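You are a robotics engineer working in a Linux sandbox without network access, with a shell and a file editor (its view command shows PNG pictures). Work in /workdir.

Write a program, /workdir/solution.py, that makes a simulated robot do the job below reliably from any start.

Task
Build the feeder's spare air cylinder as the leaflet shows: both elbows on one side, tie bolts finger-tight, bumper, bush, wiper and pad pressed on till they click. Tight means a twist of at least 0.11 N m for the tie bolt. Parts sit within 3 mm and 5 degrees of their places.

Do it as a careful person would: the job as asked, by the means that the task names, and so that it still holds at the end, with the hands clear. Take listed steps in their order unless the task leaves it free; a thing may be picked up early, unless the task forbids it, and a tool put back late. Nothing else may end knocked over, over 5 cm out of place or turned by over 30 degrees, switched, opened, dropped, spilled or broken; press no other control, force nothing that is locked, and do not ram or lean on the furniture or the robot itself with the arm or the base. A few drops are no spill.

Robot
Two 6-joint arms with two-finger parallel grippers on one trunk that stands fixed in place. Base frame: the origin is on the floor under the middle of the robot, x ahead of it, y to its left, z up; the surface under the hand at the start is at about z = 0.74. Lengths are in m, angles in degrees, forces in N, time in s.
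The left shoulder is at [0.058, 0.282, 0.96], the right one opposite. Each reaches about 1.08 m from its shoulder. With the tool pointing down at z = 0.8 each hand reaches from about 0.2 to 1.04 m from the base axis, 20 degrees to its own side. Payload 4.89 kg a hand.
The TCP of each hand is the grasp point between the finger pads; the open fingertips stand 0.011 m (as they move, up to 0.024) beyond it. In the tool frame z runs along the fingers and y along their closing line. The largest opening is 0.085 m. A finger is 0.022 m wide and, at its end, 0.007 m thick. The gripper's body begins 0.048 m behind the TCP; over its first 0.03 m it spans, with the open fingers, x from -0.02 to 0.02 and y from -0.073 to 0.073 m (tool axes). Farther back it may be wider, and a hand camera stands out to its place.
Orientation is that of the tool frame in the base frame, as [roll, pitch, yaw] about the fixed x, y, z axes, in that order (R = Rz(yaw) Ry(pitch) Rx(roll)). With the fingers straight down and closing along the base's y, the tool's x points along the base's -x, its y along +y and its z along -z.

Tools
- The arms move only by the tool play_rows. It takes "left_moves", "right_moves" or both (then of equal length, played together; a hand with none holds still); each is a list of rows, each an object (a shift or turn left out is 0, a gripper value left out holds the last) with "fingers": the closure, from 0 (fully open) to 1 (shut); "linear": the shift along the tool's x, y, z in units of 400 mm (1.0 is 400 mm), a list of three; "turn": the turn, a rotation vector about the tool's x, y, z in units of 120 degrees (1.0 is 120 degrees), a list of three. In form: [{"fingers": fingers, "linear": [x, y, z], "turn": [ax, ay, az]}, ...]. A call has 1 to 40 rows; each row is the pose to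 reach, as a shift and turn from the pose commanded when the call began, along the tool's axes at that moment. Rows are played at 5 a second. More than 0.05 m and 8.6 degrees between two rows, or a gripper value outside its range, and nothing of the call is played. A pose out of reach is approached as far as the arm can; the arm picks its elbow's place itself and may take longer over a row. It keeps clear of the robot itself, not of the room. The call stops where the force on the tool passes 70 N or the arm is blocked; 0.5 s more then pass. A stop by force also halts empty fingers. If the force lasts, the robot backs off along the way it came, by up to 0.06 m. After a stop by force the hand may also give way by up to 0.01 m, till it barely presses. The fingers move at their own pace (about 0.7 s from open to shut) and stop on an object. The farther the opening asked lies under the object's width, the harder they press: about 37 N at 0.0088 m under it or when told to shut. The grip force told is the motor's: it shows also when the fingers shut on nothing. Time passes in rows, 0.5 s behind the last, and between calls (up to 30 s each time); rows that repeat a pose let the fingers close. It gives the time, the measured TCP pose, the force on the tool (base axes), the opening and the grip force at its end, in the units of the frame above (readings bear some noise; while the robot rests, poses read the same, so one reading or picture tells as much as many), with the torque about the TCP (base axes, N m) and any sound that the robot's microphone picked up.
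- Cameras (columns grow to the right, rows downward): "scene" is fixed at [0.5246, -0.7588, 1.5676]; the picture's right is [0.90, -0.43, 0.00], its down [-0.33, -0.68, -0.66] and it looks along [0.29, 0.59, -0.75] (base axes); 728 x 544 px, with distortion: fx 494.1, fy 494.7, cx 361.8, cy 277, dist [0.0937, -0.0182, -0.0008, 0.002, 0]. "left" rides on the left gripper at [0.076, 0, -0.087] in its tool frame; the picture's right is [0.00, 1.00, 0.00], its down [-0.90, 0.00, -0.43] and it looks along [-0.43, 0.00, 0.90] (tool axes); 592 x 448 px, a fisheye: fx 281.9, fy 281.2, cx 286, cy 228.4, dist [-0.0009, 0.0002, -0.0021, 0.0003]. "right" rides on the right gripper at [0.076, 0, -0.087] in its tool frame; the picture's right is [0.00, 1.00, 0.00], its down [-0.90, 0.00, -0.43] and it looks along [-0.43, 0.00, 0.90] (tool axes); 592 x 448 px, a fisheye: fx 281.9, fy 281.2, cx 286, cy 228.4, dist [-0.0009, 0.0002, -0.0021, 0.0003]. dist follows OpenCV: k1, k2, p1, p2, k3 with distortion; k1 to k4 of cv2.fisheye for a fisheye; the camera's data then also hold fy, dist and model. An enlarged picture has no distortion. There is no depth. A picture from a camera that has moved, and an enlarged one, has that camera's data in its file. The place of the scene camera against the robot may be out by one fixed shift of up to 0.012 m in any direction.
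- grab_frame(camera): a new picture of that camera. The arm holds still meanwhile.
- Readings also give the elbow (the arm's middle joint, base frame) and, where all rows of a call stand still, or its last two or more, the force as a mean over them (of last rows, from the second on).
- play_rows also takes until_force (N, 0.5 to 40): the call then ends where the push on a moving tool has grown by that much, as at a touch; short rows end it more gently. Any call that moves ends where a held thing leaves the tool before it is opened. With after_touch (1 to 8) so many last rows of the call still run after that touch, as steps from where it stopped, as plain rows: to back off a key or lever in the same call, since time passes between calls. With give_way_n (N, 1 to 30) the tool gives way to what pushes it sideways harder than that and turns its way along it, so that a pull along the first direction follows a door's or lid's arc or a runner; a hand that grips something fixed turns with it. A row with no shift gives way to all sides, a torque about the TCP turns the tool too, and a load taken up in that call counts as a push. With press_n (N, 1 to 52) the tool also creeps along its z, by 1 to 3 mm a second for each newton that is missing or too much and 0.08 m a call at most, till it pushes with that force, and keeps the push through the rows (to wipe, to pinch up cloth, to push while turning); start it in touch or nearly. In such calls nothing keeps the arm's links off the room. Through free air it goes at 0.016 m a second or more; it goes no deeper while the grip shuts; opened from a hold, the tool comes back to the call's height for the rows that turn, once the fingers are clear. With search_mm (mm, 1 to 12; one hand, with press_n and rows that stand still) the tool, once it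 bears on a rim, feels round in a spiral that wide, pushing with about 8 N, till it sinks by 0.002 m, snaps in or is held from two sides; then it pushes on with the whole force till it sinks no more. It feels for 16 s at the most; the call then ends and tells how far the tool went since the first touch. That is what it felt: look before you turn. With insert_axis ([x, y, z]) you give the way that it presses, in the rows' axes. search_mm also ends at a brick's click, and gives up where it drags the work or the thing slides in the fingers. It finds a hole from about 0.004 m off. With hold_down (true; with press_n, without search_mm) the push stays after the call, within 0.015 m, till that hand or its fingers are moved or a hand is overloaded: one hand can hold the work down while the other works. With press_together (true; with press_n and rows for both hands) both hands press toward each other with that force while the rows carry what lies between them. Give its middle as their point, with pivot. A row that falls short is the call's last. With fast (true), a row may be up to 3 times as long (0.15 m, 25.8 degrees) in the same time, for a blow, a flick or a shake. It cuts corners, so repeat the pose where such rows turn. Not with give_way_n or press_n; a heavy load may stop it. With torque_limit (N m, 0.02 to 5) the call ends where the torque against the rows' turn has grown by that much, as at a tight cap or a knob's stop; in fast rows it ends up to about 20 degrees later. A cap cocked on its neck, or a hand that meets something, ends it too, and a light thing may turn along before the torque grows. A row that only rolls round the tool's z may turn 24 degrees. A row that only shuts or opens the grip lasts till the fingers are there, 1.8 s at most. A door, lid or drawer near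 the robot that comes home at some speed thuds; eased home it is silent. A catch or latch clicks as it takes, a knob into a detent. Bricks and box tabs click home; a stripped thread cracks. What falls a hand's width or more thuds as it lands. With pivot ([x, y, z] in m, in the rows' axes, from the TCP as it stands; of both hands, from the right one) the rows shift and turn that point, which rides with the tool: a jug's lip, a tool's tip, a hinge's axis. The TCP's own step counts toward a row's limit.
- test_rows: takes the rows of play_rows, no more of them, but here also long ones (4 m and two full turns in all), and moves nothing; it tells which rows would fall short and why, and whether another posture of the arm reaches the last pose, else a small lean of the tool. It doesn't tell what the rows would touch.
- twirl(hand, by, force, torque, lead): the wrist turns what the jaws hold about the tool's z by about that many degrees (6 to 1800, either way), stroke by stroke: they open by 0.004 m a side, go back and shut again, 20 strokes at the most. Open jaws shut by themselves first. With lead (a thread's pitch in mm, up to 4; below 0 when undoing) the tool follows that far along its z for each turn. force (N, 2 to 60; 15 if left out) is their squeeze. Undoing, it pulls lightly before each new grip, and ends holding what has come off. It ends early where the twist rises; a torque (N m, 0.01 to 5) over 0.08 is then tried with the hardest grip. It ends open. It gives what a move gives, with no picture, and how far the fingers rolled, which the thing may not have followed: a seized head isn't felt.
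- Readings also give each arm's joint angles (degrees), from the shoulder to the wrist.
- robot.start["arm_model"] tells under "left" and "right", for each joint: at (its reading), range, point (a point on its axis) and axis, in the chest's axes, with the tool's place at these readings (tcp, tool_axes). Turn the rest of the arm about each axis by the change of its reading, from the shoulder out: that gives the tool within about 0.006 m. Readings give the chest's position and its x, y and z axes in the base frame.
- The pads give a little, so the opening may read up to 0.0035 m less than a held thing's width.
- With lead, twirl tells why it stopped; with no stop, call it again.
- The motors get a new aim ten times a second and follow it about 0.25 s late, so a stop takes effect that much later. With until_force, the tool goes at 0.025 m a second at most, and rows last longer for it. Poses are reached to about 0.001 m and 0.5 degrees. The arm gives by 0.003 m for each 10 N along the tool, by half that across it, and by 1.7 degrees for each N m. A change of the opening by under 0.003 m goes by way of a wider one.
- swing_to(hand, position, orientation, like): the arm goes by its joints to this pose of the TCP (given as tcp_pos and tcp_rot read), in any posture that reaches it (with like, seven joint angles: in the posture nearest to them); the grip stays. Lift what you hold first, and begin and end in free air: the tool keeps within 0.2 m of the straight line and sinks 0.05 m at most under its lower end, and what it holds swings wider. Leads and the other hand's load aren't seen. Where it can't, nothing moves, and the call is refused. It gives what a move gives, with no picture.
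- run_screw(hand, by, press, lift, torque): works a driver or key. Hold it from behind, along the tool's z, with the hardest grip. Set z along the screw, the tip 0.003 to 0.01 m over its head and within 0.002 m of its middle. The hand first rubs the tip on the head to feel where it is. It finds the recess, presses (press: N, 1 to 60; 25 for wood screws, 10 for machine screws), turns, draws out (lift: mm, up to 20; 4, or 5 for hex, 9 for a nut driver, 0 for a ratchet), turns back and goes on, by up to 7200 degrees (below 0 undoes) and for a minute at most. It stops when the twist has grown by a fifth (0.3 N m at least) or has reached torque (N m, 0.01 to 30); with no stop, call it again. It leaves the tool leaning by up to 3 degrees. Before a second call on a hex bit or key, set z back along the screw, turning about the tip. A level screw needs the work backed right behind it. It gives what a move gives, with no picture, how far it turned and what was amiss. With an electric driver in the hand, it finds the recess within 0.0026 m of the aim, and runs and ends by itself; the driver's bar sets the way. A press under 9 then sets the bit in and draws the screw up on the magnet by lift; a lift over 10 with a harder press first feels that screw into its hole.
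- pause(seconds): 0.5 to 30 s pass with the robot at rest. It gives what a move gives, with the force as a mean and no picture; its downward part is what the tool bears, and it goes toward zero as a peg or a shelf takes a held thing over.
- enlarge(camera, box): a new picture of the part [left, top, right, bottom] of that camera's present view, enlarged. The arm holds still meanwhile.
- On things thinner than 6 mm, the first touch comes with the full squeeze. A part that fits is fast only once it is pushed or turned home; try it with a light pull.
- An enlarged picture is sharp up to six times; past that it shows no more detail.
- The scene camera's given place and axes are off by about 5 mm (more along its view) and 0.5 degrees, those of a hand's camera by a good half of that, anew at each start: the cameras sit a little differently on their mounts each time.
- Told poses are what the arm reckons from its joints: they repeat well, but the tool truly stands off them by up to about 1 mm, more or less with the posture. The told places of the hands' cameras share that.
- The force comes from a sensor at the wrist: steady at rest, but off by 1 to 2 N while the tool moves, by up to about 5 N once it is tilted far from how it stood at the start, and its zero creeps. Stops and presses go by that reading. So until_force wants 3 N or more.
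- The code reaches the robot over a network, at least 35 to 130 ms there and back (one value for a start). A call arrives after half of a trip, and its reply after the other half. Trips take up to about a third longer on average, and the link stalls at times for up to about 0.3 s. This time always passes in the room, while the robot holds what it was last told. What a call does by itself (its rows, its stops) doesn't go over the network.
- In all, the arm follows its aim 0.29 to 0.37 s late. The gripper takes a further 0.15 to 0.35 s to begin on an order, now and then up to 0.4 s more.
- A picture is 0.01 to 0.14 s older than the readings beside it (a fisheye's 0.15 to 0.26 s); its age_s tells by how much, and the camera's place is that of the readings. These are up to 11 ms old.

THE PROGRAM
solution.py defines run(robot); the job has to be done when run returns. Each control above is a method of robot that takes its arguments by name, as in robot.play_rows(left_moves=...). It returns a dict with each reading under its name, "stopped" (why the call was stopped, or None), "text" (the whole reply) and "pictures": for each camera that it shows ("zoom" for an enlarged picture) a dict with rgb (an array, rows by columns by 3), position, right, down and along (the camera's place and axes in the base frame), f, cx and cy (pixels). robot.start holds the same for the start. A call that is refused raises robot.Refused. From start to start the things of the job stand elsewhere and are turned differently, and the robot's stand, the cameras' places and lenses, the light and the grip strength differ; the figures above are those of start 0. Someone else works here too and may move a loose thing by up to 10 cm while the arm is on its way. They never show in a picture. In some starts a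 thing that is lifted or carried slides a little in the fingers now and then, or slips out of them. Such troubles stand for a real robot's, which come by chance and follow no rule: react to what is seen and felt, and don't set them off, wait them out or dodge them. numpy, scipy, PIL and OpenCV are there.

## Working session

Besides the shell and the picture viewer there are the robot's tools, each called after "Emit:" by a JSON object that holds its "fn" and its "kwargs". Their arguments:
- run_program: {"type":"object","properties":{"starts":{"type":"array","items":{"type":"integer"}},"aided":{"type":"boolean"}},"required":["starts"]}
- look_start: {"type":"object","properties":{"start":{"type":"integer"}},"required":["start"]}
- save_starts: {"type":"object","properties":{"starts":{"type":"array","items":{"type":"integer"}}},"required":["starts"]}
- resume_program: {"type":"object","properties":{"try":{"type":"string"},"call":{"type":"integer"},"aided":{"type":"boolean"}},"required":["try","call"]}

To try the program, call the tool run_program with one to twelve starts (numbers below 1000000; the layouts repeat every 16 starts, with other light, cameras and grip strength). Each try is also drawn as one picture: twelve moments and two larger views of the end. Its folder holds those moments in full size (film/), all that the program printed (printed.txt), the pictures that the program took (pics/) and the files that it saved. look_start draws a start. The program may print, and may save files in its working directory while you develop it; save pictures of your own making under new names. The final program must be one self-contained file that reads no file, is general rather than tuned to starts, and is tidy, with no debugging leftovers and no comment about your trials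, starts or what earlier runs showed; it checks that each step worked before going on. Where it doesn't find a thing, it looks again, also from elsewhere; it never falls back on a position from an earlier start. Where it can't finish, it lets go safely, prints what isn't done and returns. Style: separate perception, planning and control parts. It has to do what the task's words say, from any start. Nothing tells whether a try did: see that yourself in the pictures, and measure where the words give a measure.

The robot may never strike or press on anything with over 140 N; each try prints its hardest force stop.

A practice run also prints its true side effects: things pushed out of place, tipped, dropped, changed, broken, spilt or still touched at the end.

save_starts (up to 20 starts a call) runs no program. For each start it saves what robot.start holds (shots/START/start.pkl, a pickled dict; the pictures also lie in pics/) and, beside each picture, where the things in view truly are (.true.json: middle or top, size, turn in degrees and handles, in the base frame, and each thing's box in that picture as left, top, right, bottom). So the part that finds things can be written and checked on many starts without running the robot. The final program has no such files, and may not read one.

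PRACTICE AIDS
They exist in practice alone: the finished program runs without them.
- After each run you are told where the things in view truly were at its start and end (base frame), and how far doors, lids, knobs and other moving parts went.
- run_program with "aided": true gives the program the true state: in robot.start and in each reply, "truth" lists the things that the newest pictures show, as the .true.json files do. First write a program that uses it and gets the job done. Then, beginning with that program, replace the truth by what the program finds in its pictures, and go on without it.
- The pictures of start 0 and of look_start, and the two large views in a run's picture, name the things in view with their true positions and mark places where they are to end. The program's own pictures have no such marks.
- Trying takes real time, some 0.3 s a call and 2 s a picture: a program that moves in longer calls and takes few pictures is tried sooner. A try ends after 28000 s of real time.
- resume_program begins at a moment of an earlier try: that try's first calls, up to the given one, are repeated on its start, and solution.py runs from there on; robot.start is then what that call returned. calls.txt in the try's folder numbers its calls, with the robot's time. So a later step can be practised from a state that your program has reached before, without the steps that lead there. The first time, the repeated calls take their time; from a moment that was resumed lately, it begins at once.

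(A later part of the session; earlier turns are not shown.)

```bash
cd /workdir; cat dev/f_ctrl.py
```

```text
# ======================================================================================
# Control
# ======================================================================================

SNUG = 0.07              # N m: a bolt's head has come down on the cap
TIGHT = 0.12             # N m: the 0.11 that makes a bolt tight, and a margin
LIGHT_GRIP = 26.0        # N: a harder grip wrenches at a catch as it takes
GIVE = 0.48 * MM         # how far the arm stays behind its aim for each newton that it pushes with


class Trouble(Exception):
    """A step did not work."""


class Ears:
    """Counts the clicks of catches that take, and the pops of those that spring loose."""

    def __init__(self):
        self.clicks = self.pops = 0

    def hear(self, reply):
        self.clicks += reply["text"].count("snap")
        self.pops += reply["text"].count("pop")

    def begin_step(self):
        self.clicks = self.pops = 0

    @property
    def balance(self):
        return self.clicks - self.pops


class Arm:
    """Moves one hand and keeps its readings. aim is the pose that the robot was last told to hold."""

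    def __init__(self, robot, hand, readings, ears, planner):
        self.robot, self.hand, self.readings, self.ears, self.planner = robot, hand, readings, ears, planner
        self.model = planner.arms[hand]
        self.part, self.grasp, self.hold = None, None, None
        self.aim = self.tool

    def call(self, control, **arguments):
        try:
            reply = getattr(self.robot, control)(**arguments)
        except self.robot.Refused as refusal:
            self.aim = self.tool
            raise Trouble(f"a move was refused ({refusal})") from refusal
        self.readings.update(reply)
        self.ears.hear(reply)
        return reply

    def reading(self, name):
        return self.readings[f"{self.hand}_{name}"]

    @property
    def tool(self):
        turn = Rotation.from_euler("xyz", self.reading("tcp_rot"), degrees=True)
        return Frame(np.array(self.reading("tcp_pos")), turn.as_matrix())

    @property
    def opening(self):
        return self.reading("opening")

    @property
    def held(self):
        """Where the held part is."""
        return self.tool @ self.hold

    def holds(self, part):
        return -0.0045 < self.opening - part.width * MM < 0.002 and self.reading("finger_force") > 3

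    def track_aim(self, asked, touched):
        """The joints stick a little, so a reading near the pose asked for counts only in part."""
        tool = self.tool
        shift, turn = tool.p - asked.p, Rotation.from_matrix(tool.R @ asked.R.T)
        share = np.where((np.abs(shift) > 1.5 * MM) | (touched & (UP > 0)), 1.0, 0.25)
        turn = turn if turn.magnitude() > np.radians(1.0) else Rotation.from_rotvec(0.25 * turn.as_rotvec())
        self.aim = Frame(asked.p + share * shift, turn.as_matrix() @ asked.R)

    def play(self, poses, **options):
        """Plays the poses as rows; tells why that stopped early, if it did."""
        poses = [pose for a, b in zip([self.aim] + poses, poses) for pose in self.model.between(a, b, 0.045, 8)]
        for first in range(0, len(poses), 40):
            batch = poses[first:first + 40]
            steps = [self.aim.inverse() @ pose for pose in batch]
            rows = [{"linear": (step.p / 0.4).tolist(),
                     "turn": (Rotation.from_matrix(step.R).as_rotvec(degrees=True) / 120).tolist()} for step in steps]
            stopped = self.call("play_rows", **{self.hand + "_moves": rows}, **options)["stopped"]
            if stopped and "now the measured one" in stopped:
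                self.aim = self.tool
            else:
                self.track_aim(batch[-1], bool(stopped) or "press_n" in options)
            if self.part and not self.holds(self.part):
                raise Trouble(f"the {self.part.name} left the fingers")
            if stopped:
                return stopped
        return None

    def glide(self, goal, step=0.02, **options):
        return self.play(self.model.between(self.aim, goal, step), **options)

    def rise(self, height, step=0.02):
        """Goes straight up from where the tool is, as far as the arm reaches."""
        height += max(0.0, self.tool.p[2] - self.aim.p[2])
        poses = self.model.between(self.aim, self.aim.shifted(height * UP), step)
        return self.play([pose for pose in poses if self.model.posture(pose)])

    def feel(self, goal, step=0.004, force=4.5):
        """Moves slowly towards goal; tells whether something was met on the way."""
        return self.glide(goal, step, until_force=force) is not None

    def travel(self, goal):
        """Goes by a clear way to the goal, or as near to it as the arm reaches."""
        goal, load = self.model.within_reach(goal, 0.004), self.part and (self.part.shape, self.hold)
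        path = goal and self.planner.route(self.hand, self.aim, goal, self.opening, load)
        if path is None:
            raise Trouble("there is no clear way for the hand")
        stopped = self.play(path + path[-1:])
        if stopped or np.linalg.norm(self.tool.p - goal.p) > 0.015:
            raise Trouble(f"the hand did not arrive ({stopped or 'out of reach'})")

    def set_opening(self, opening):
        closure = float(np.clip(1 - opening / FULL_OPENING, 0, 1))
        self.call("play_rows", **{self.hand + "_moves": [{"fingers": closure}]})

    def open_wide(self):
        if self.opening < FULL_OPENING - 0.005:
            self.set_opening(FULL_OPENING)

    def press(self, force, rows=6):
        """Pushes straight down with that force."""
        self.play([self.aim] * rows, press_n=force, insert_axis=(-self.aim.R[2]).tolist())
        self.aim = self.aim.shifted(-GIVE * np.clip(self.reading("force")[2], 0, force) * UP)

    def ease(self):
        """Takes most of the push off the tool."""
        behind = self.tool.p[2] - self.aim.p[2]
        if behind > 2 * MM:
            self.glide(self.aim.shifted(0.7 * behind * UP), 0.002)

    def wait(self):
        self.call("pause", seconds=0.5)


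def ring_of(radius, count):
    return [radius * about_z(360 * k / count)[:, 0] for k in range(count)]


class Hand(Arm):
    """The handiwork that the job needs."""

    PECKS = ring_of(1.2 * MM, 6) + ring_of(2.4 * MM, 10)
    PRISING_PATH = [(30, -3.5), (27, -3.5), (27, -3.5), (26, -1.5), (25, 0.5), (24, 2.5), (22, 3.5), (20, 3.5),
                    (20, 3.5), (26, 3.5), (26, 12), (26, 25)]

    def prise(self, frame, way):
        """Slides a fingertip under the seal and pushes that side of it up onto its peg."""
        def pose(away, rise):
            return prising_pose(frame, way.yaw, np.sign(way.tilt), away, rise)

        self.glide(pose(34, 20))
        self.feel(pose(34, -3.5))
        self.play([pose(away, rise) for away, rise in self.PRISING_PATH])

    def grip(self, part, frame, grasp):
        """Comes down on the part from right above it and shuts the fingers."""
        goal = grasp.tool(part, frame)
        self.glide(goal.shifted((overlap(part, frame, goal) + 0.008) * (frame.axis if frame.lean < 12 else UP)))
        if part is SEAL:
            self.glide(goal.shifted(0.005 * UP))
            self.feel(goal.shifted(-0.006 * UP), 0.001, 3)
        else:
            self.straddle(goal)
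        self.set_opening(0)
        if not self.holds(part):
            self.set_opening(grasp.opening)
            raise Trouble(f"the fingers did not get the {part.name}")
        hold = self.tool.inverse() @ frame
        if part is not SEAL:
            hold = hold.shifted([0, -hold.to_world((part.grip * MM + grasp.offset[2]) * UP)[1], 0])
        self.part, self.grasp, self.hold = part, grasp, hold

    def let_go(self, opening=None):
        part, self.part = self.part, None
        self.ease()
        self.set_opening(opening or part.width * MM + 0.008)

    def withdraw(self):
        """Lets go and rises till the fingers are clear of the part."""
        height = overlap(self.part, self.held, self.tool)
        self.let_go()
        self.rise(height + 0.022)

    def lift(self, shift):
        """Draws the gripped part off its place, and lets it settle whenever it catches."""
        goal = self.aim.shifted(shift)
        for _ in range(3):
            if not self.feel(goal, 0.005, 6 if self.part.foot else 12):
                return
        self.glide(goal, 0.005)

    def carrying(self, frame):
        """The tool's pose that puts the held part at the frame."""
        return frame @ self.hold.inverse()

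    def height_over(self, seat):
        return (self.held.p[2] - seat.p[2]) / MM

    def peck(self, seat, offset, start, end):
        """Lowers the held part, offset beside its seat, between two heights (mm) or till it bears."""
        def pose(height):
            return self.carrying(seat.shifted(offset + height * MM * UP))

        light = self.part is SEAL or self.part in BOLTS
        self.glide(pose(start))
        for _ in range(4):
            if not self.feel(pose(end), 0.005, 4 if light else 7) or light or self.clicked():
                break
            met = self.height_over(seat)
            self.press(10)
            if self.clicked() or not end < self.height_over(seat) < met - 1.5:
                break
        return self.height_over(seat)

    def lower(self, seat, depth, home):
        """Lowers the held part towards depth (mm over the seat) till it is under home; feels round where it sticks."""
        offset, pecks = np.zeros(3), list(self.PECKS)
        stuck = self.peck(seat, offset, self.height_over(seat), depth)
        while stuck > home and not self.clicked():
            if not pecks:
                return False
            beside = offset + pecks.pop(0)
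            self.rise(0.003)
            height = self.peck(seat, beside, stuck + 3, depth)
            if height < max(stuck - 2.5, home):
                stuck, offset, pecks = height, beside, list(self.PECKS)
        return True

    def clicked(self):
        return self.ears.balance > 0

    def slacken(self):
        """Halves a hard grip."""
        if self.reading("finger_force") > LIGHT_GRIP:
            self.set_opening((self.part.width - 5.3) * MM)

    def push_home(self, seat):
        """Pushes the held part over its last millimetres, gently so that nothing springs out again."""
        self.feel(self.aim.shifted(-(self.height_over(seat) + 7) * MM * UP), 0.0008, 11)

    def tamp(self, pose, opening, forces):
        """Presses on something with the fingertips, which meet it near the pose; harder and harder till it clicks."""
        self.set_opening(opening)
        self.travel(pose.shifted(0.015 * UP))
        if self.feel(pose.shifted(-0.012 * UP), 0.002):
            for force in forces:
                if not self.clicked():
                    self.press(force, 10)
        self.ease()
        self.rise(0.025, 0.01)

    def stroke(self, bolt, poses, opening, **limit):
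        """Takes a new hold of the bolt's head and turns it; tells whether the twist grew to the limit."""
        self.glide(poses[0])
        self.set_opening(0)
        held = self.holds(bolt)
        stopped = held and self.glide(poses[-1], **limit)
        self.set_opening(opening)
        if not held:
            raise Trouble(f"the fingers did not get {bolt.name}")
        return "torque" in (stopped or "")

    def straddle(self, pose):
        """Comes down with the open fingers on both sides of something."""
        if self.feel(pose) and self.tool.p[2] > pose.p[2] + 0.003:
            raise Trouble("the fingers met something on their way down")

    def tighten(self, bolt, seat, grasp):
        """Runs the bolt down and draws it up till it bears the twist that is wanted.

        A stop at the limit swings the head back a little, so full strokes come last.
        """
        long, firm = (stroke_poses(bolt, seat, grasp, stroke) for stroke in (LONG_STROKE, FIRM_STROKE))
        over = self.model.within_reach(long[1].shifted(0.02 * UP), 0.004)
        self.set_opening(grasp.opening + 0.008)
        self.travel(over)
        self.straddle(long[1])
        self.set_opening(0)
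        squeeze = max(self.reading("finger_force"), 15.0)
        self.set_opening(grasp.opening)
        tight = False
        if any(self.stroke(bolt, long, grasp.opening, torque_limit=SNUG) for _ in range(34)):
            self.glide(long[1])
            self.straddle(firm[1])
            for _ in range(int(200 / squeeze)):
                self.stroke(bolt, firm, grasp.opening)
            tight = any(self.stroke(bolt, firm, grasp.opening, torque_limit=TIGHT) for _ in range(6))
            for _ in range(2):
                self.stroke(bolt, firm, grasp.opening)
            self.glide(firm[1])
        self.glide(long[1])
        self.glide(over)
        if not tight:
            raise Trouble(f"{bolt.name} does not come tight")
```

```bash
cd /workdir; cat dev/b_shape.py
```

```text
def in_boxes(points, boxes):
    inside = np.zeros(points.shape[:-1], bool)
    for box in boxes:
        inside |= ((points > box[:, 0]) & (points < box[:, 1])).all(-1)
    return inside


def box_surface(box, spacing):
    ticks = [np.linspace(low, high, int((high - low) / spacing) + 2) for low, high in box]
    grid = np.stack(np.meshgrid(*ticks), -1).reshape(-1, 3)
    return grid[~in_boxes(grid, [box + np.array([1e-6, -1e-6])])]


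class Shape:
    """A thing as a turned profile (r, z; anticlockwise) and boxes, given in mm.

    Its origin is the middle of its foot. The first box is its main block, holes (x, y, z, r) are
    circles on faces that look up, and marks (r, z) are lines round its wall. Its stout portion lies
    within bulk of the point heart.
    """

    def __init__(self, profile, boxes=(), holes=(), marks=()):
        self.profile = np.array(profile, float) * MM
        self.boxes = np.array(boxes, float).reshape(-1, 3, 2) * MM
        self.radius, self.height = self.profile.max(0)
        widest = self.profile[self.profile[:, 0] > 0.6 * self.radius, 1]
        self.heart = (widest.min() + widest.max()) / 2 * UP
        self.bulk, self.extent = np.hypot(self.radius, np.ptp(widest) / 2), np.inf
        self.reversible = sorted(profile) == sorted((r, round(self.height / MM - z, 3)) for r, z in profile)
        self.section = np.zeros((int(self.height / 1e-4) + 3, int(self.radius / 1e-4) + 3), np.uint8)
        cv2.fillPoly(self.section, [np.round(self.profile / 1e-4).astype(np.int32)], 1)
        self.section = cv2.erode(self.section, np.ones((3, 3), np.uint8))
        sides = list(zip(self.profile, np.roll(self.profile, -1, axis=0)))
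        self.walls = [(a[0], a[1], b[1]) for a, b in sides if a[0] == b[0] and b[1] - a[1] > 2 * MM]
        edges = list(self._rims()) + list(self._box_edges()) + list(self._holes(holes)) + list(self._marks(marks))
        self.edges = [np.vstack(column) for column in zip(*edges)]
        skin = [self._circle(r, z, int(r / (0.6 * MM)) + 1)[0] for a, b in sides
                for r, z in np.linspace(a, b, int(np.linalg.norm(b - a) / (5 * MM)) + 1, endpoint=False)
                if np.linalg.norm(b - a) > 1.5 * MM]
        self.skin = np.vstack(skin + [box_surface(box, 6 * MM) for box in self.boxes])
        self.span = np.hypot(self.skin[:, 0], self.skin[:, 1]).max()

    @staticmethod
    def _circle(r, z, count):
        a = np.linspace(0, 2 * np.pi, count, endpoint=False)
        outward = np.c_[np.cos(a), np.sin(a), 0 * a]
        return r * outward + z * UP, outward

    def _rims(self):
        """Edges as (points, tangents, normals of the face on one side, normals of the other)."""
        normals = unit(np.roll(self.profile, -1, axis=0) - self.profile)[:, ::-1] * [1, -1]
        for (r, z), before, after in zip(self.profile, np.roll(normals, 1, axis=0), normals):
            if r > 0:
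                points, out = self._circle(r, z, int(14 + 2 * r / MM))
                yield points, np.cross(UP, out), before[0] * out + before[1] * UP, after[0] * out + after[1] * UP

    def _holes(self, holes):
        for x, y, z, r in np.array(holes, float).reshape(-1, 4) * MM:
            points, out = self._circle(r, z, 24)
            yield points + [x, y, 0], np.cross(UP, out), 0 * out + UP, 0 * out - UP

    def _marks(self, marks):
        for r, z in np.array(marks, float).reshape(-1, 2) * MM:
            points, out = self._circle(r, z, 60)
            yield points, np.cross(UP, out), out, 0 * out

    def _box_edges(self):
        for (_, half_x), (_, half_y), (low, high) in self.boxes[:1]:
            half = np.array([half_x, half_y, 0])
            for side in range(4):
                out, along, _ = about_z(90 * side).T
                run = np.linspace(-0.94, 0.94, 24)[:, None] * half * along
                rise = np.linspace(low + 2 * MM, high - 2 * MM, 8)[:, None] * UP
                for points, *directions in ((half * out + run + high * UP, along, out, UP),
                                            (half * out + run + low * UP, along, out, -UP),
                                            (half * (out + along) + rise, UP, out, along)):
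                    yield (points, *(0 * points + d for d in directions))

    def levels(self, frame):
        """The heights of its lowest and highest points at that frame."""
        heights = frame.to_world(self.skin)[:, 2]
        return heights.min(), heights.max()

    def contains(self, points):
        r = np.round(np.hypot(points[..., 0], points[..., 1]) / 1e-4).astype(int)
        z = np.round(points[..., 2] / 1e-4).astype(int)
        rows, columns = self.section.shape
        inside = (z >= 0) & (self.section[np.clip(z, 0, rows - 1), np.minimum(r, columns - 1)] > 0)
        return inside | in_boxes(points, self.boxes)

    def outline(self, eye):
        """Points and tangents of the edges that face eye, and which of them are contours."""
        points, tangents, first, second = self.edges
        facing = [((eye - points) * normals).sum(1) > 0 for normals in (first, second)]
        shown = facing[0] | facing[1]
        found = [(points[shown], tangents[shown], (facing[0] ^ facing[1])[shown])]
        away, bearing = np.hypot(eye[0], eye[1]), np.arctan2(eye[1], eye[0])
        for r, low, high in self.walls:
            if away > 1.5 * r:
                z = np.linspace(low + 0.5 * MM, high - 0.5 * MM, int(np.clip((high - low) / MM, 4, 70)))
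                for a in (bearing - np.arccos(r / away), bearing + np.arccos(r / away)):
                    line = np.c_[r * np.cos(a) + 0 * z, r * np.sin(a) + 0 * z, z]
                    found.append((line, 0 * line + UP, np.ones(len(z), bool)))
        columns = [np.concatenate(column) for column in zip(*found)]
        return [column[np.linalg.norm(columns[0] - self.heart, axis=1) < self.extent] for column in columns]

    def portion(self, beyond):
        """The same shape with no edges but those of its stout portion and that far beyond it."""
        portion = copy(self)
        portion.extent = self.bulk + beyond
        return portion


def ring_shape(inner, outer, height, lead=1.0, edge=0.4):
    return Shape([(inner + lead, 0), (outer - edge, 0), (outer, edge), (outer, height - edge),
                  (outer - edge, height), (inner + lead, height), (inner, height - lead), (inner, lead)])


def block_shape(length, width, height):
    return Shape([(0, 0), (2, 0), (2, 2), (0, 2)], [(-length / 2, length / 2, -width / 2, width / 2, 0, height)])


@dataclass(frozen=True)
class Face:
    """The level face by which a thing is known from above: a ring, or a rectangle; in mm."""
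    colour: str
    height: float
    inner: float = 0
    outer: float = np.inf
    sides: tuple = (np.inf, np.inf)

    @property
    def size(self):
        return min(self.outer, np.hypot(*self.sides) / 2)

    @property
    def headings(self):
        if np.isfinite(self.outer):
            return [0.0]
        return np.arange(0, 90 if self.sides[0] == self.sides[1] else 180, np.degrees(6 / self.size))

    def covers(self, x, y):
        r = np.hypot(x, y)
        return (r >= self.inner) & (r <= self.outer) & (abs(x) <= self.sides[0] / 2) & (abs(y) <= self.sides[1] / 2)

    def points(self):
        x, y = np.mgrid[-self.size:self.size:25j, -self.size:self.size:25j]
        return np.dstack([x, y, 0 * x + self.height])[self.covers(x, y)] * MM


@dataclass(frozen=True, eq=False)
class Thing:
    name: str
    shape: Shape
    face: Face
    foot: float        # height of its foot over the bench where it is laid out; all heights in mm


@dataclass(frozen=True, eq=False)
class Part(Thing):
    width: float       # across the place where it is gripped
    grip: float        # height of the fingers' lowest point over its foot
    tilts: tuple       # tilts of the hand that keep it clear of the rod, best first
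    seat: float        # height of its foot over the bench when fitted
    entry: float       # height over the seat at which it first meets the assembly
    clicks: bool = False

    @property
    def slender(self):
        return self.shape.height > 5 * self.shape.radius


BOLT_PLACES = [(24, 24), (-24, -24), (24, -24), (-24, 24)]

FIXTURE = Thing("fixture", Shape(
    [(0, 40), (24.6, 40), (24.6, 49), (23.6, 50), (17.5, 50), (16.5, 49), (16.5, 47), (0, 47)],
    boxes=[(-33, 33, -33, 33, 12, 40), (-55, 55, -76, 76, 0, 12), (-18, 18, -49, 49, 12, 26),
           (-62, -33, -6, 6, 21, 33), (-47, -37, -26, 0, 22, 32)],
    holes=[(x, y, 40, 4.0) for x, y in BOLT_PLACES]), Face("slate", 12, 52, sides=(110, 152)), 0)
PEG_BOARD = Thing("peg board", block_shape(280, 72, 12), Face("wood", 12, sides=(280, 72)), 0)
HOLDER = Thing("bolt holder", block_shape(180, 56, 50), Face("wood", 50, sides=(180, 56)), 0)
STAND = Thing("piston stand", block_shape(72, 72, 16), Face("wood", 16, 7, sides=(72, 72)), 0)
RACKS = (PEG_BOARD, HOLDER, STAND)
HOLDER_HOLES = (-67.5, -22.5, 22.5, 67.5)

ANY_TILT, SLANTED = (0, 15, 25, 35, 5, -3, -8), (45, 41, 49)

SEAL = Part("green seal", ring_shape(25.1, 29.5, 5, 0.8), Face("green", 5, 25.1, 29.5), 18, 6.8, 0, (7, -7), 40, 12)
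CUSHION = Part("black cushion", ring_shape(6, 16, 12), Face("black", 12, 0, 16), 0, 32, 4, ANY_TILT, 47, 3)
ROD = Part("piston rod", Shape(
    [(0, 0), (4.6, 0), (5.6, 1), (5.6, 9), (23.5, 9), (24.5, 10), (24.5, 13.8), (24.5, 20.4), (24.5, 24), (23.5, 25),
     (12, 25), (12, 32), (11, 33), (8, 33), (8, 185), (6, 187), (0, 187)]),
    Face("grey", 25, 12, 24.5), 0, 16, 158, (25, 15, 35, 0, 45), 50, 9)
RING = Part("brown sensing ring", ring_shape(12.5, 22, 8), Face("brown", 8, 13, 22), 18, 44, 1, SLANTED, 75, 162)
BUMPER = Part("orange bumper", ring_shape(8.4, 20, 8), Face("orange", 8, 9, 20), 18, 40, 1, SLANTED, 83, 154, True)
TUBE = Part("white stop tube", ring_shape(8.5, 13.5, 22), Face("grey", 22, 9, 13.5), 0, 27, 3, SLANTED, 91, 146)
BARREL = Part("barrel", ring_shape(25, 28.5, 110, 1.2), Face("grey", 110, 25, 28.5), 0, 57, 76, SLANTED, 45, 192)
CAP = Part("front cap", Shape(
    [(12.4, 0), (23.6, 0), (24.6, 1), (24.6, 6), (16, 7), (16, 30), (16, 41.6), (15.6, 42), (12.4, 42), (11.4, 41),
     (11.4, 1)],
    boxes=[(-33, 33, -33, 33, 6, 30), (-62, -33, -6, 6, 12, 24), (-47, -37, -26, 0, 13, 23)],
    holes=[(x, y, 30, 3.8) for x, y in BOLT_PLACES]),
    Face("grey", 30, 12, sides=(66, 66)), 0, 66, 9, (45, 41, 49, 37), 149, 88)
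BOLT_SHAPE = Shape([(0, 0), (2.95, 0), (2.95, 144), (7.5, 144), (7.5, 170), (2.7, 170), (2.7, 166), (0, 166)],
                   marks=[(2.95, 0), (2.95, 15.5)])
BOLTS = [Part(f"tie bolt {k + 1}", BOLT_SHAPE, Face("black", 170, 0, 7.5), 6, 15, 153, (0, 15, 25, 35, 45), 39, 140)
         for k in range(4)]
BUSH = Part("flanged bush", Shape(
    [(9.3, 0), (10.4, 0), (11, 0.6), (11, 20), (14.9, 20), (14.9, 28.4), (14.4, 29), (9.3, 29), (8.4, 28), (8.4, 1)]),
    Face("brass", 29, 9, 14.7), 0, 30, 22, ANY_TILT, 171, 66, True)
WIPER = Part("blue wiper", ring_shape(8.3, 14.5, 8), Face("blue", 8, 9, 14.5), 18, 29, 2.2, ANY_TILT, 200, 37, True)
PAD = Part("red pusher pad", Shape(
    [(9.4, 0), (13, 0), (13, 10.5), (20, 10.5), (20, 20), (18, 22), (0, 22), (0, 10), (8.4, 10), (8.4, 1)]),
    Face("red", 22, 0, 19), 0, 40, 9, ANY_TILT, 227, 10, True)

LEAFLET_ORDER = [SEAL, CUSHION, ROD, RING, BUMPER, TUBE, BARREL, CAP, *BOLTS, BUSH, WIPER, PAD]
CLICKED_BENEATH = {TUBE: [BUMPER], WIPER: [BUSH], PAD: [BUSH, WIPER]}


def fingertip(opening):
    """How far the fingertips stand beyond the TCP."""
    return np.sqrt(0.0572 ** 2 - (opening / 2 - 0.0055) ** 2) - 0.0329


class Gripper:
    """The fingers and their links at one opening, as boxes in the tool frame."""

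    def __init__(self, opening, margin=0.0):
        w, tip = opening / 2, fingertip(opening)
        finger = np.array([[(-0.011, 0.011), (w, w + 0.0075), (tip - 0.038, tip)],
                           [(-0.011, 0.011), (w + 0.007, w + 0.014), (tip - 0.042, tip - 0.006)],
                           [(-0.0195, 0.0195), (w, w + 0.032), (tip - 0.058, tip - 0.039)],
                           [(-0.0195, 0.0195), (0.5 * w + 0.005, 0.061 + 0.3 * w), (-0.055, tip - 0.058)],
                           [(-0.0195, 0.0195), (-0.001, 0.065 + 0.2 * w), (-0.1, -0.048)]])
        other = finger.copy()
        other[:, 1] = -finger[:, 1, ::-1]
        self.boxes = np.vstack([finger, other]) + np.array([-margin, margin])

    def contains(self, points):
        return in_boxes(points, self.boxes)


class Bench:
    """The map: what is known of the bench and of the things on it."""

    WALL_GAP = 0.018

    def __init__(self, height):
        self.height = height
        self.edges = np.array([(0.3, 1.2), (-0.6, 0.6)])
        self.clutter = np.zeros((0, 3))
        self.places = {}
        self.fitted = set()

    @property
    def fixture(self):
        return self.places[FIXTURE]

    @property
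    def wall(self):
        return self.edges[1, 1] + self.WALL_GAP

    def loose(self):
        return [thing for thing in self.places if thing is not FIXTURE and thing not in self.fitted]

    def bodies(self, *without):
        return [(thing.shape, frame) for thing, frame in self.places.items() if thing not in without]

    def points(self, *without):
        return np.vstack([self.clutter] + [frame.to_world(shape.skin) for shape, frame in self.bodies(*without)])

    def seat(self, part):
        x, y = BOLT_PLACES[BOLTS.index(part)] if part in BOLTS else (0, 0)
        return self.fixture @ upright(np.array([x, y, part.seat]) * MM)

    def threaded(self, part, frame):
        """Whether the part, at that frame, is on the assembly."""
        x, y, z = self.seat(part).to_local(frame.p) / MM
        return np.hypot(x, y) < 8 and -5 < z < part.entry + 2 and frame.lean < 20

    def seated(self, part, frame):
        x, y, z = self.seat(part).to_local(frame.p)
        return np.linalg.norm([x, y, max(z, 0.0)]) < 3 * MM and frame.lean < 4.5

    def on_peg(self, frame):
        return frame.lean < 4 and abs(frame.p[2] - self.height - SEAL.foot * MM) < 3 * MM
```

```bash
cd /workdir; cat dev/d_fit.py
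```

```text
# ======================================================================================
# Perception
# ======================================================================================

class Camera:
    """The lens of a picture, put at a frame whose axes are right, down and along."""

    def __init__(self, picture, frame):
        self.frame = frame
        self.focal = np.array([picture["f"], picture.get("fy", picture["f"])], float)
        self.centre = np.array([picture["cx"], picture["cy"]], float)
        self.model, self.dist = picture.get("model"), picture.get("dist")
        self.size = np.array(np.shape(picture["rgb"])[1::-1])

    def project(self, points):
        local = self.frame.to_local(points)
        if self.model == "fisheye":
            r = np.linalg.norm(local[..., :2], axis=-1, keepdims=True) + 1e-12
            t = np.arctan2(r, local[..., 2:])
            flat = local[..., :2] / r * t * np.polyval(np.r_[self.dist[::-1], 1], t * t)
        else:
            flat = local[..., :2] / np.maximum(local[..., 2:], 1e-4)
            if self.dist is not None:
                k1, k2, p1, p2, k3 = self.dist
                r2 = np.minimum((flat ** 2).sum(-1, keepdims=True), 2.0)
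                skew = np.array([p2, p1])
                flat = flat * (1 + r2 * (k1 + r2 * (k2 + r2 * k3)) + 2 * (flat @ skew)[..., None]) + r2 * skew
        return self.centre + self.focal * flat

    def within(self, pixels, border=4):
        inside = ((pixels > border) & (pixels < self.size - 1 - border)).all(-1)
        if self.model == "fisheye":
            inside &= np.linalg.norm(pixels - self.centre, axis=-1) < 0.98 * self.focal[0]
        return inside


def told_frame(picture):
    axes = np.array([picture["right"], picture["down"], picture["along"]], float).T
    return Frame(np.array(picture["position"], float), Rotation.from_matrix(axes).as_matrix())


# Ranges of redness, blueness and lightness: logarithms, taken against the teal of the bench.
COLOURS = {
    "teal": ((-0.14, 0.14), (-0.08, 0.1), (-0.75, 0.7)),
    "slate": ((0.09, 0.4), (-0.1, 0.1), (-1.5, 0.1)),
    "grey": ((0.15, 0.43), (-0.04, 0.12), (-0.4, 1.5)),
    "black": ((0.13, 0.43), (-0.08, 0.12), (-3.0, -0.3)),
    "green": ((-0.4, 0.26), (-0.6, -0.14), (-1.0, 0.5)),
    "brown": ((0.45, 0.74), (-0.27, -0.02), (-1.3, -0.05)),
    "orange": ((0.3, 0.95), (-1.6, -0.33), (-0.5, 1.0)),
    "blue": ((-0.6, 0.32), (0.15, 1.0), (-1.0, 0.5)),
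    "red": ((0.62, 1.8), (-0.12, 0.14), (-1.2, 0.3)),
    "brass": ((0.0, 0.48), (-0.45, -0.04), (-0.6, 1.5)),
    "wood": ((0.3, 0.62), (-0.45, -0.09), (-0.5, 0.8)),
}


def likeness(hues, colour, slack=0.0):
    """How well hues match a colour, from 0 to 1; slack widens its ranges."""
    low, high = np.array(COLOURS[colour], np.float32).T
    margins = np.minimum(hues - low, high - hues) / np.array([0.06, 0.05, 0.15], np.float32) + np.float32(slack)
    return np.clip(0.5 + np.minimum(np.minimum(margins[..., 0], margins[..., 1]), margins[..., 2]), 0, 1)


def edge_field(tones, floor):
    """The direction of edges as a doubled angle (cosine, sine), fading out where they are faint."""
    gx, gy = (cv2.Sobel(tones, cv2.CV_32F, *order, scale=1 / 8) for order in ((1, 0), (0, 1)))
    xx, yy, xy = ((a * b) @ np.ones(3, np.float32) for a, b in ((gx, gx), (gy, gy), (gx, gy)))
    return np.dstack([xx - yy, 2 * xy]) / (np.sqrt(xx + yy) + np.float32(floor))[..., None] ** 2


class View(Camera):
    """A picture from a hand, with its camera and the gripper (shape, frame) that hides some of it."""

    def __init__(self, picture, hand, frame, gripper):
        super().__init__(picture, frame)
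        self.hand = hand
        self.rgb = np.asarray(picture["rgb"], np.float32)
        self.tones = cv2.GaussianBlur(np.sqrt(self.rgb + 12) * 22, (0, 0), 0.9)
        self.gripper = gripper
        self.hues = None

    def bench_colour(self, height):
        x, y = np.mgrid[0.45:1.0:0.02, -0.55:0.55:0.02]
        points = np.dstack([x, y, 0 * x + height]).reshape(-1, 3)
        points = points[unit(self.frame.p - points)[:, 2] > 0.65]
        return np.median(self.sample(self.rgb, self.project(points[self.sees(points)])), axis=0)

    def balance(self, teal):
        red, green, blue = cv2.split(np.log((cv2.GaussianBlur(self.rgb, (0, 0), 0.5) + 10) / (teal + 10)))
        self.hues = np.dstack([red - green, blue - green, green])

    def colour_share(self, points, colour, others=(), slack=0.0):
        """The share of the points that show that colour; None if most of them are out of sight."""
        seen = self.sees(points, others)
        if seen.mean() < 0.3:
            return None
        return float(likeness(self.sample(self.hues, self.project(points[seen])), colour, slack).mean())

    def elbow_contrast(self, thing, frame):
        """How much the bright stem of the thing's elbow stands out where that frame puts it."""
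        (tip, _), _, heights = thing.shape.boxes[-2]
        y, x = np.mgrid[-0.01:0.01:21j, tip:tip + 0.011:6j]
        points = frame.to_world(np.dstack([x, y, 0 * x + heights.mean()]))
        if not self.sees(points[10]).all():
            return 0.0
        paleness = self.sample(self.hues, self.project(points)).mean(1) @ [2, 0, 1]
        return float((paleness[6:15] - np.maximum(paleness[:9], paleness[12:])).max())

    def sample(self, image, pixels):
        flat = np.clip(pixels, -10, 5000).reshape(len(pixels), -1, 2).astype(np.float32)
        values = cv2.remap(image, flat, None, cv2.INTER_LINEAR, borderMode=cv2.BORDER_REPLICATE)
        return values.reshape(pixels.shape[:-1] + image.shape[2:])

    def pixels_per_metre(self, point):
        return self.focal[0] / np.linalg.norm(point - self.frame.p)

    def sees(self, points, bodies=()):
        """Which points lie in the picture with neither the gripper nor the bodies (shape, frame) in front."""
        seen = self.within(self.project(points))
        towards = self.frame.p - points[seen]
        far = np.linalg.norm(towards, axis=1, keepdims=True)
        steps = np.r_[np.arange(0.5, 4, 0.7), np.arange(4, 30, 1.5), np.arange(30, 300, 3.0)] * MM
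        near_points, near_camera = (points[seen, None] + unit(towards)[:, None] * along[..., None] for along in (
            np.minimum(steps, far - 0.02), np.maximum(far - np.arange(0.04, 0.16, 0.0015), 0.0005)))
        clear = np.ones(len(far), bool)
        for rays, (shape, frame) in [(near_camera, self.gripper)] + [(near_points, body) for body in bodies]:
            clear[clear] = ~shape.contains(frame.to_local(rays[clear])).any(1)
        seen[seen] = clear
        return seen


class Outline:
    """The edges of one thing that one view should show."""

    def __init__(self, view, shape, frame, others=()):
        self.view = view
        points, tangents, contour = shape.outline(frame.to_local(view.frame.p))
        seen = view.sees(frame.to_world(points), [(shape, frame)] + list(others))
        self.points, self.tangents, self.contour = points[seen], tangents[seen], contour[seen]
        self.scale = view.pixels_per_metre(frame.to_world((self.points if seen.any() else points).mean(0)))

    def __len__(self):
        return len(self.points)

    def pixels(self, frame):
        return self.view.project(frame.to_world(self.points))

    def drawn(self, frame):
        pixels = self.pixels(frame)
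        along = unit(self.view.project(frame.to_world(self.points + 1e-4 * self.tangents)) - pixels)
        return pixels, along[:, ::-1] * [1, -1]

    def doubled(self, normals):
        """The normals as doubled angles, with more weight on the contours."""
        x, y = normals.T
        return np.c_[x * x - y * y, 2 * x * y] * np.where(self.contour, 1.0, 0.4)[:, None]

    def crossings(self, pixels, normals, reach):
        """Edges of the picture across each point: offsets along the normal and strengths, 0 to 1."""
        steps = np.arange(-np.ceil(reach) - 2, np.ceil(reach) + 2.1, 0.5)
        across = pixels[:, None] + normals[:, None] * steps[None, :, None]
        along = (normals[:, ::-1] * [-1, 1])[:, None]
        lanes = [self.view.sample(self.view.tones, across + k * along) for k in (-2.5, -1, 1, 2.5)]
        tones = np.mean(lanes, axis=0)
        slope = np.linalg.norm(tones[:, 2:] - tones[:, :-2], axis=-1)
        askew = np.linalg.norm(lanes[2] - lanes[1], axis=-1)[:, 2:-2] / 2
        before, here, after = slope[:, :-2], slope[:, 1:-1], slope[:, 2:]
        peak = (here >= before) & (here > after) & (here > 1.6 * askew)
        offsets = steps[2:-2] + 0.25 * (after - before) / np.maximum(2 * here - before - after, 1e-6) * peak
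        contrast = np.maximum(here - 1.5, 0)
        return offsets, peak * contrast / (contrast + 3.0)

    def best_shift(self, frame, reach):
        """The shift in the picture, of reach metres at most, that lays the outline on edges."""
        pixels, normals = self.drawn(frame)
        reach = reach * self.scale
        cell = max(1.0, reach / 40, 0.25 * MM * self.scale)
        field = edge_field(cv2.GaussianBlur(self.view.tones, (0, 0), 0.6 * cell), 3 / np.sqrt(cell))
        grid = np.arange(-np.ceil(reach / cell), np.ceil(reach / cell) + 1) * cell
        shifts = np.stack(np.meshgrid(grid, grid), -1).reshape(-1, 2)
        shifts = shifts[np.linalg.norm(shifts, axis=1) <= reach + cell]
        score = (self.view.sample(field, shifts[:, None] + pixels) * self.doubled(normals)).sum((1, 2))
        return shifts[np.argmax(score)]

    def matches(self, frame, reach, shift=0.0):
        """For each point: the nearest clear edge within about reach pixels, its normal and strength."""
        pixels, normals = self.drawn(frame)
        offsets, strength = self.crossings(pixels + shift, normals, reach)
        best = np.argmax(strength * np.exp(-(offsets / reach) ** 2 * 2), axis=1)
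        rows = np.arange(len(best))
        return pixels + shift + normals * offsets[rows, best, None], normals, strength[rows, best]


def fit_edges(views, shape, frames_of, spread, reach, others=(), start=None):
    """Finds the values for which frames_of(values), one frame a view, lays the shape on the edges.

    spread tells how far from 0 each value may lie, and reach how far to search in the pictures.
    Gives the values, then the shares of the contours and of the level rims that end on an edge.
    """
    spread = np.array(spread, float)
    values = np.zeros(len(spread)) if start is None else np.array(start, float)
    outlines = []
    for turn, window in enumerate(np.array([1.0, 1.0, 0.8, 0.6, 0.5, 0.4, 0.3, 0.3, 0.25]) * MM):
        frames = frames_of(values)
        if turn in (0, 1, 4):
            outlines = [Outline(view, shape, frame, others) for view, frame in zip(views, frames)]
        used = [k for k, outline in enumerate(outlines) if outline.contour.sum() >= 12]
        if not used:
            return values, 0.0, 0.0
        found, widths = [], []
        for k in used:
            width = max(2.0, window * outlines[k].scale)
            shift = outlines[k].best_shift(frames[k], reach) if turn == 0 and reach else 0.0
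            found.append(outlines[k].matches(frames[k], 1.5 * width, shift))
            widths.append(np.full(len(outlines[k]), width))
        targets, normals, strength = (np.concatenate(part) for part in zip(*found))
        widths = np.concatenate(widths)
        contour = np.concatenate([outlines[k].contour for k in used])
        trust = strength * np.where(contour, 1.0, 0.25)

        def misfit(trial):
            placed = frames_of(trial)
            return ((np.vstack([outlines[k].pixels(placed[k]) for k in used]) - targets) * normals).sum(1) / widths

        error = misfit(values)
        slopes = np.array([(misfit(values + 0.01 * step) - error) / 0.01 for step in np.diag(spread)]).T
        change = np.zeros(len(spread))
        for round_ in range(5):
            left = error + slopes @ change
            weight = trust / (1 + (left / 0.4) ** 2) if round_ or turn else trust
            change = np.linalg.solve(slopes.T @ (slopes * weight[:, None]) + np.eye(len(spread)),
                                     -slopes.T @ (weight * error) - values / spread)
        values = values + change * spread
    hits = (np.abs(error + slopes @ change) < 0.8) & (strength > 0.2)
    rim = np.concatenate([outlines[k].tangents[:, 2] == 0 for k in used])
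    return values, float(hits[contour].mean()), float(hits[rim].sum() / max(rim.sum(), 1))


# How far a thing may be from a guess: mm along its own axes, then degrees about them.
STANDING, LEANING, ANYHOW = (4, 4, 0.01, 0.01, 0.01, 4), (4, 4, 0.01, 3, 3, 0.01), (4, 4, 4, 6, 6, 4)
UPRIGHT, GRIPPED, SEATED = (4, 4, 0.7, 0.01, 0.01, 4), (2, 2, 1, 3, 3, 0.01), (0.5, 0.5, 3, 1, 1, 1)
FALLEN, LYING = (20, 20, 4, 10, 10, 4), (0.7, 4, 4, 3, 0.01, 0.01)


@dataclass
class Sighting:
    """Where a thing was seen, with the shares of its contours (support) and rims (detail) that were found."""
    frame: Frame
    support: float
    detail: float = 0.0

    @property
    def score(self):
        return (self.support + self.detail) / 2

    def unless_beaten(self, other):
        return other if other.score > self.score + 0.06 else self


def measure(views, shape, guesses, spread, reach, others=()):
    """The frame near one of the guesses, likeliest first, that fits the views best.

    A last value lets the thing look a little nearer or farther than it is.
    """
    spread = np.r_[np.array(spread[:3]) * MM, np.radians(spread[3:]), 1.3 * MM]
    sightings = []
    for guess in guesses:
        sights = [unit(view.frame.p - guess.to_world(0.8 * shape.height * UP)) for view in views]

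        def frames_of(values):
            return [guess.nudged(values[:6]).shifted(values[6] * sight) for sight in sights]

        step, *shares = fit_edges(views, shape, frames_of, spread, reach, others)
        sightings.append(Sighting(guess.nudged(step[:6]), *(shares if abs(step[6]) < 8 * MM else [0.0])))
        sightings[-1].depth = step[6] #DEV
        if sightings[-1].score > 0.8:
            break
    return sightings[0].unless_beaten(max(sightings, key=lambda sighting: sighting.score))


def attitudes(part):
    """Turns that cover all the ways in which a fallen part may lie."""
    if part is CAP:
        angles = [(heading, lean, spin) for heading in range(0, 360, 15) for lean in (0, 90, 180)
                  for spin in range(0, 360 if lean == 90 else 1, 90)]
    else:
        angles = [(heading, lean, 0) for lean in range(0, 91 if part.shape.reversible else 181, 15)
                  for heading in np.linspace(0, 360, int(24 * np.sin(np.radians(lean))) + 1, endpoint=False)]
    return Rotation.from_euler("ZYZ", angles, degrees=True).as_matrix()


def rough_fits(views, part, spot, others):
    """Frames near the spot at which the stout portion of the part matches the views, best first."""
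    shape, turns = part.shape.portion(0.015), attitudes(part)
    cell, reach = shape.bulk / 14, 0.012 + 0.4 * shape.bulk
    hearts = spot + np.moveaxis(np.mgrid[-reach:reach:cell, -reach:reach:cell, -shape.radius:0.025:cell], 0, -1)
    scores = np.zeros((len(turns), *hearts.shape[:3]), np.float32)
    for view in views:
        shrink = 1 / (cell * view.pixels_per_metre(spot))
        tones = cv2.resize(view.tones, None, fx=2 * shrink, fy=2 * shrink, interpolation=cv2.INTER_AREA)
        field = cv2.split(cv2.pyrDown(edge_field(tones, 3)))
        places = view.project(hearts) * shrink
        weight = view.sees(hearts[::5, ::5, ::5].reshape(-1, 3), others).mean()
        for turn, score in zip(turns, scores):
            frame = Frame(spot - turn @ shape.heart, turn)
            outline = Outline(view, shape, frame)
            pixels, normals = outline.drawn(frame)
            offsets = np.round((pixels - view.project(spot)) * shrink).astype(int)
            half = np.abs(offsets).max(initial=1)
            stencil = np.zeros((2 * half + 1, 2 * half + 1, 2), np.float32)
            np.add.at(stencil, tuple(offsets.T[::-1] + half), outline.doubled(normals) / (len(outline) + 30))
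            score += weight * view.sample(sum(map(cv2.filter2D, field, (-1, -1), cv2.split(stencil))), places)
    scores = scores.reshape(len(turns), -1)
    return [Frame(hearts.reshape(-1, 3)[scores[k].argmax()] - turns[k] @ shape.heart, turns[k])
            for k in np.argsort(-scores.max(1))[:6]]


def agreement(views, shape, frame, others):
    """How well the edges in the views run along the outline of the shape at that frame; about 0 by chance."""
    total, weight = 0.0, 100.0
    for outline in filter(len, (Outline(view, shape, frame, others) for view in views)):
        pixels, normals = outline.drawn(frame)
        total += (outline.view.sample(edge_field(outline.view.tones, 3), pixels) * outline.doubled(normals)).sum()
        weight += np.linalg.norm(outline.doubled(normals), axis=1).sum()
    return total / weight


def measure_fallen(views, part, spot, bench):
    """The frame at which the part lies near the spot, whichever way up; None if it is not there."""
    others, best = bench.bodies(part), (0.3, None)
    for frame in rough_fits(views, part, spot, others):
        for beyond in (0.015, 0.02, 0.06, 1.0):
            frame = measure(views, part.shape.portion(beyond), [frame], FALLEN, 0.002, others).frame
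        if part.shape.levels(frame)[0] > bench.height - 3 * MM:
            best = max(best, (agreement(views, part.shape, frame, others), frame), key=lambda found: found[0])
    frame = best[1]
    if frame and part.shape.reversible and frame.lean > 90:
        frame = frame.nudged([0, 0, part.shape.height, np.pi, 0, 0])
    if frame and frame.lean < 3:
        return upright(frame.p, frame.heading)
    return frame if part is CAP else frame and downhill(frame)
```

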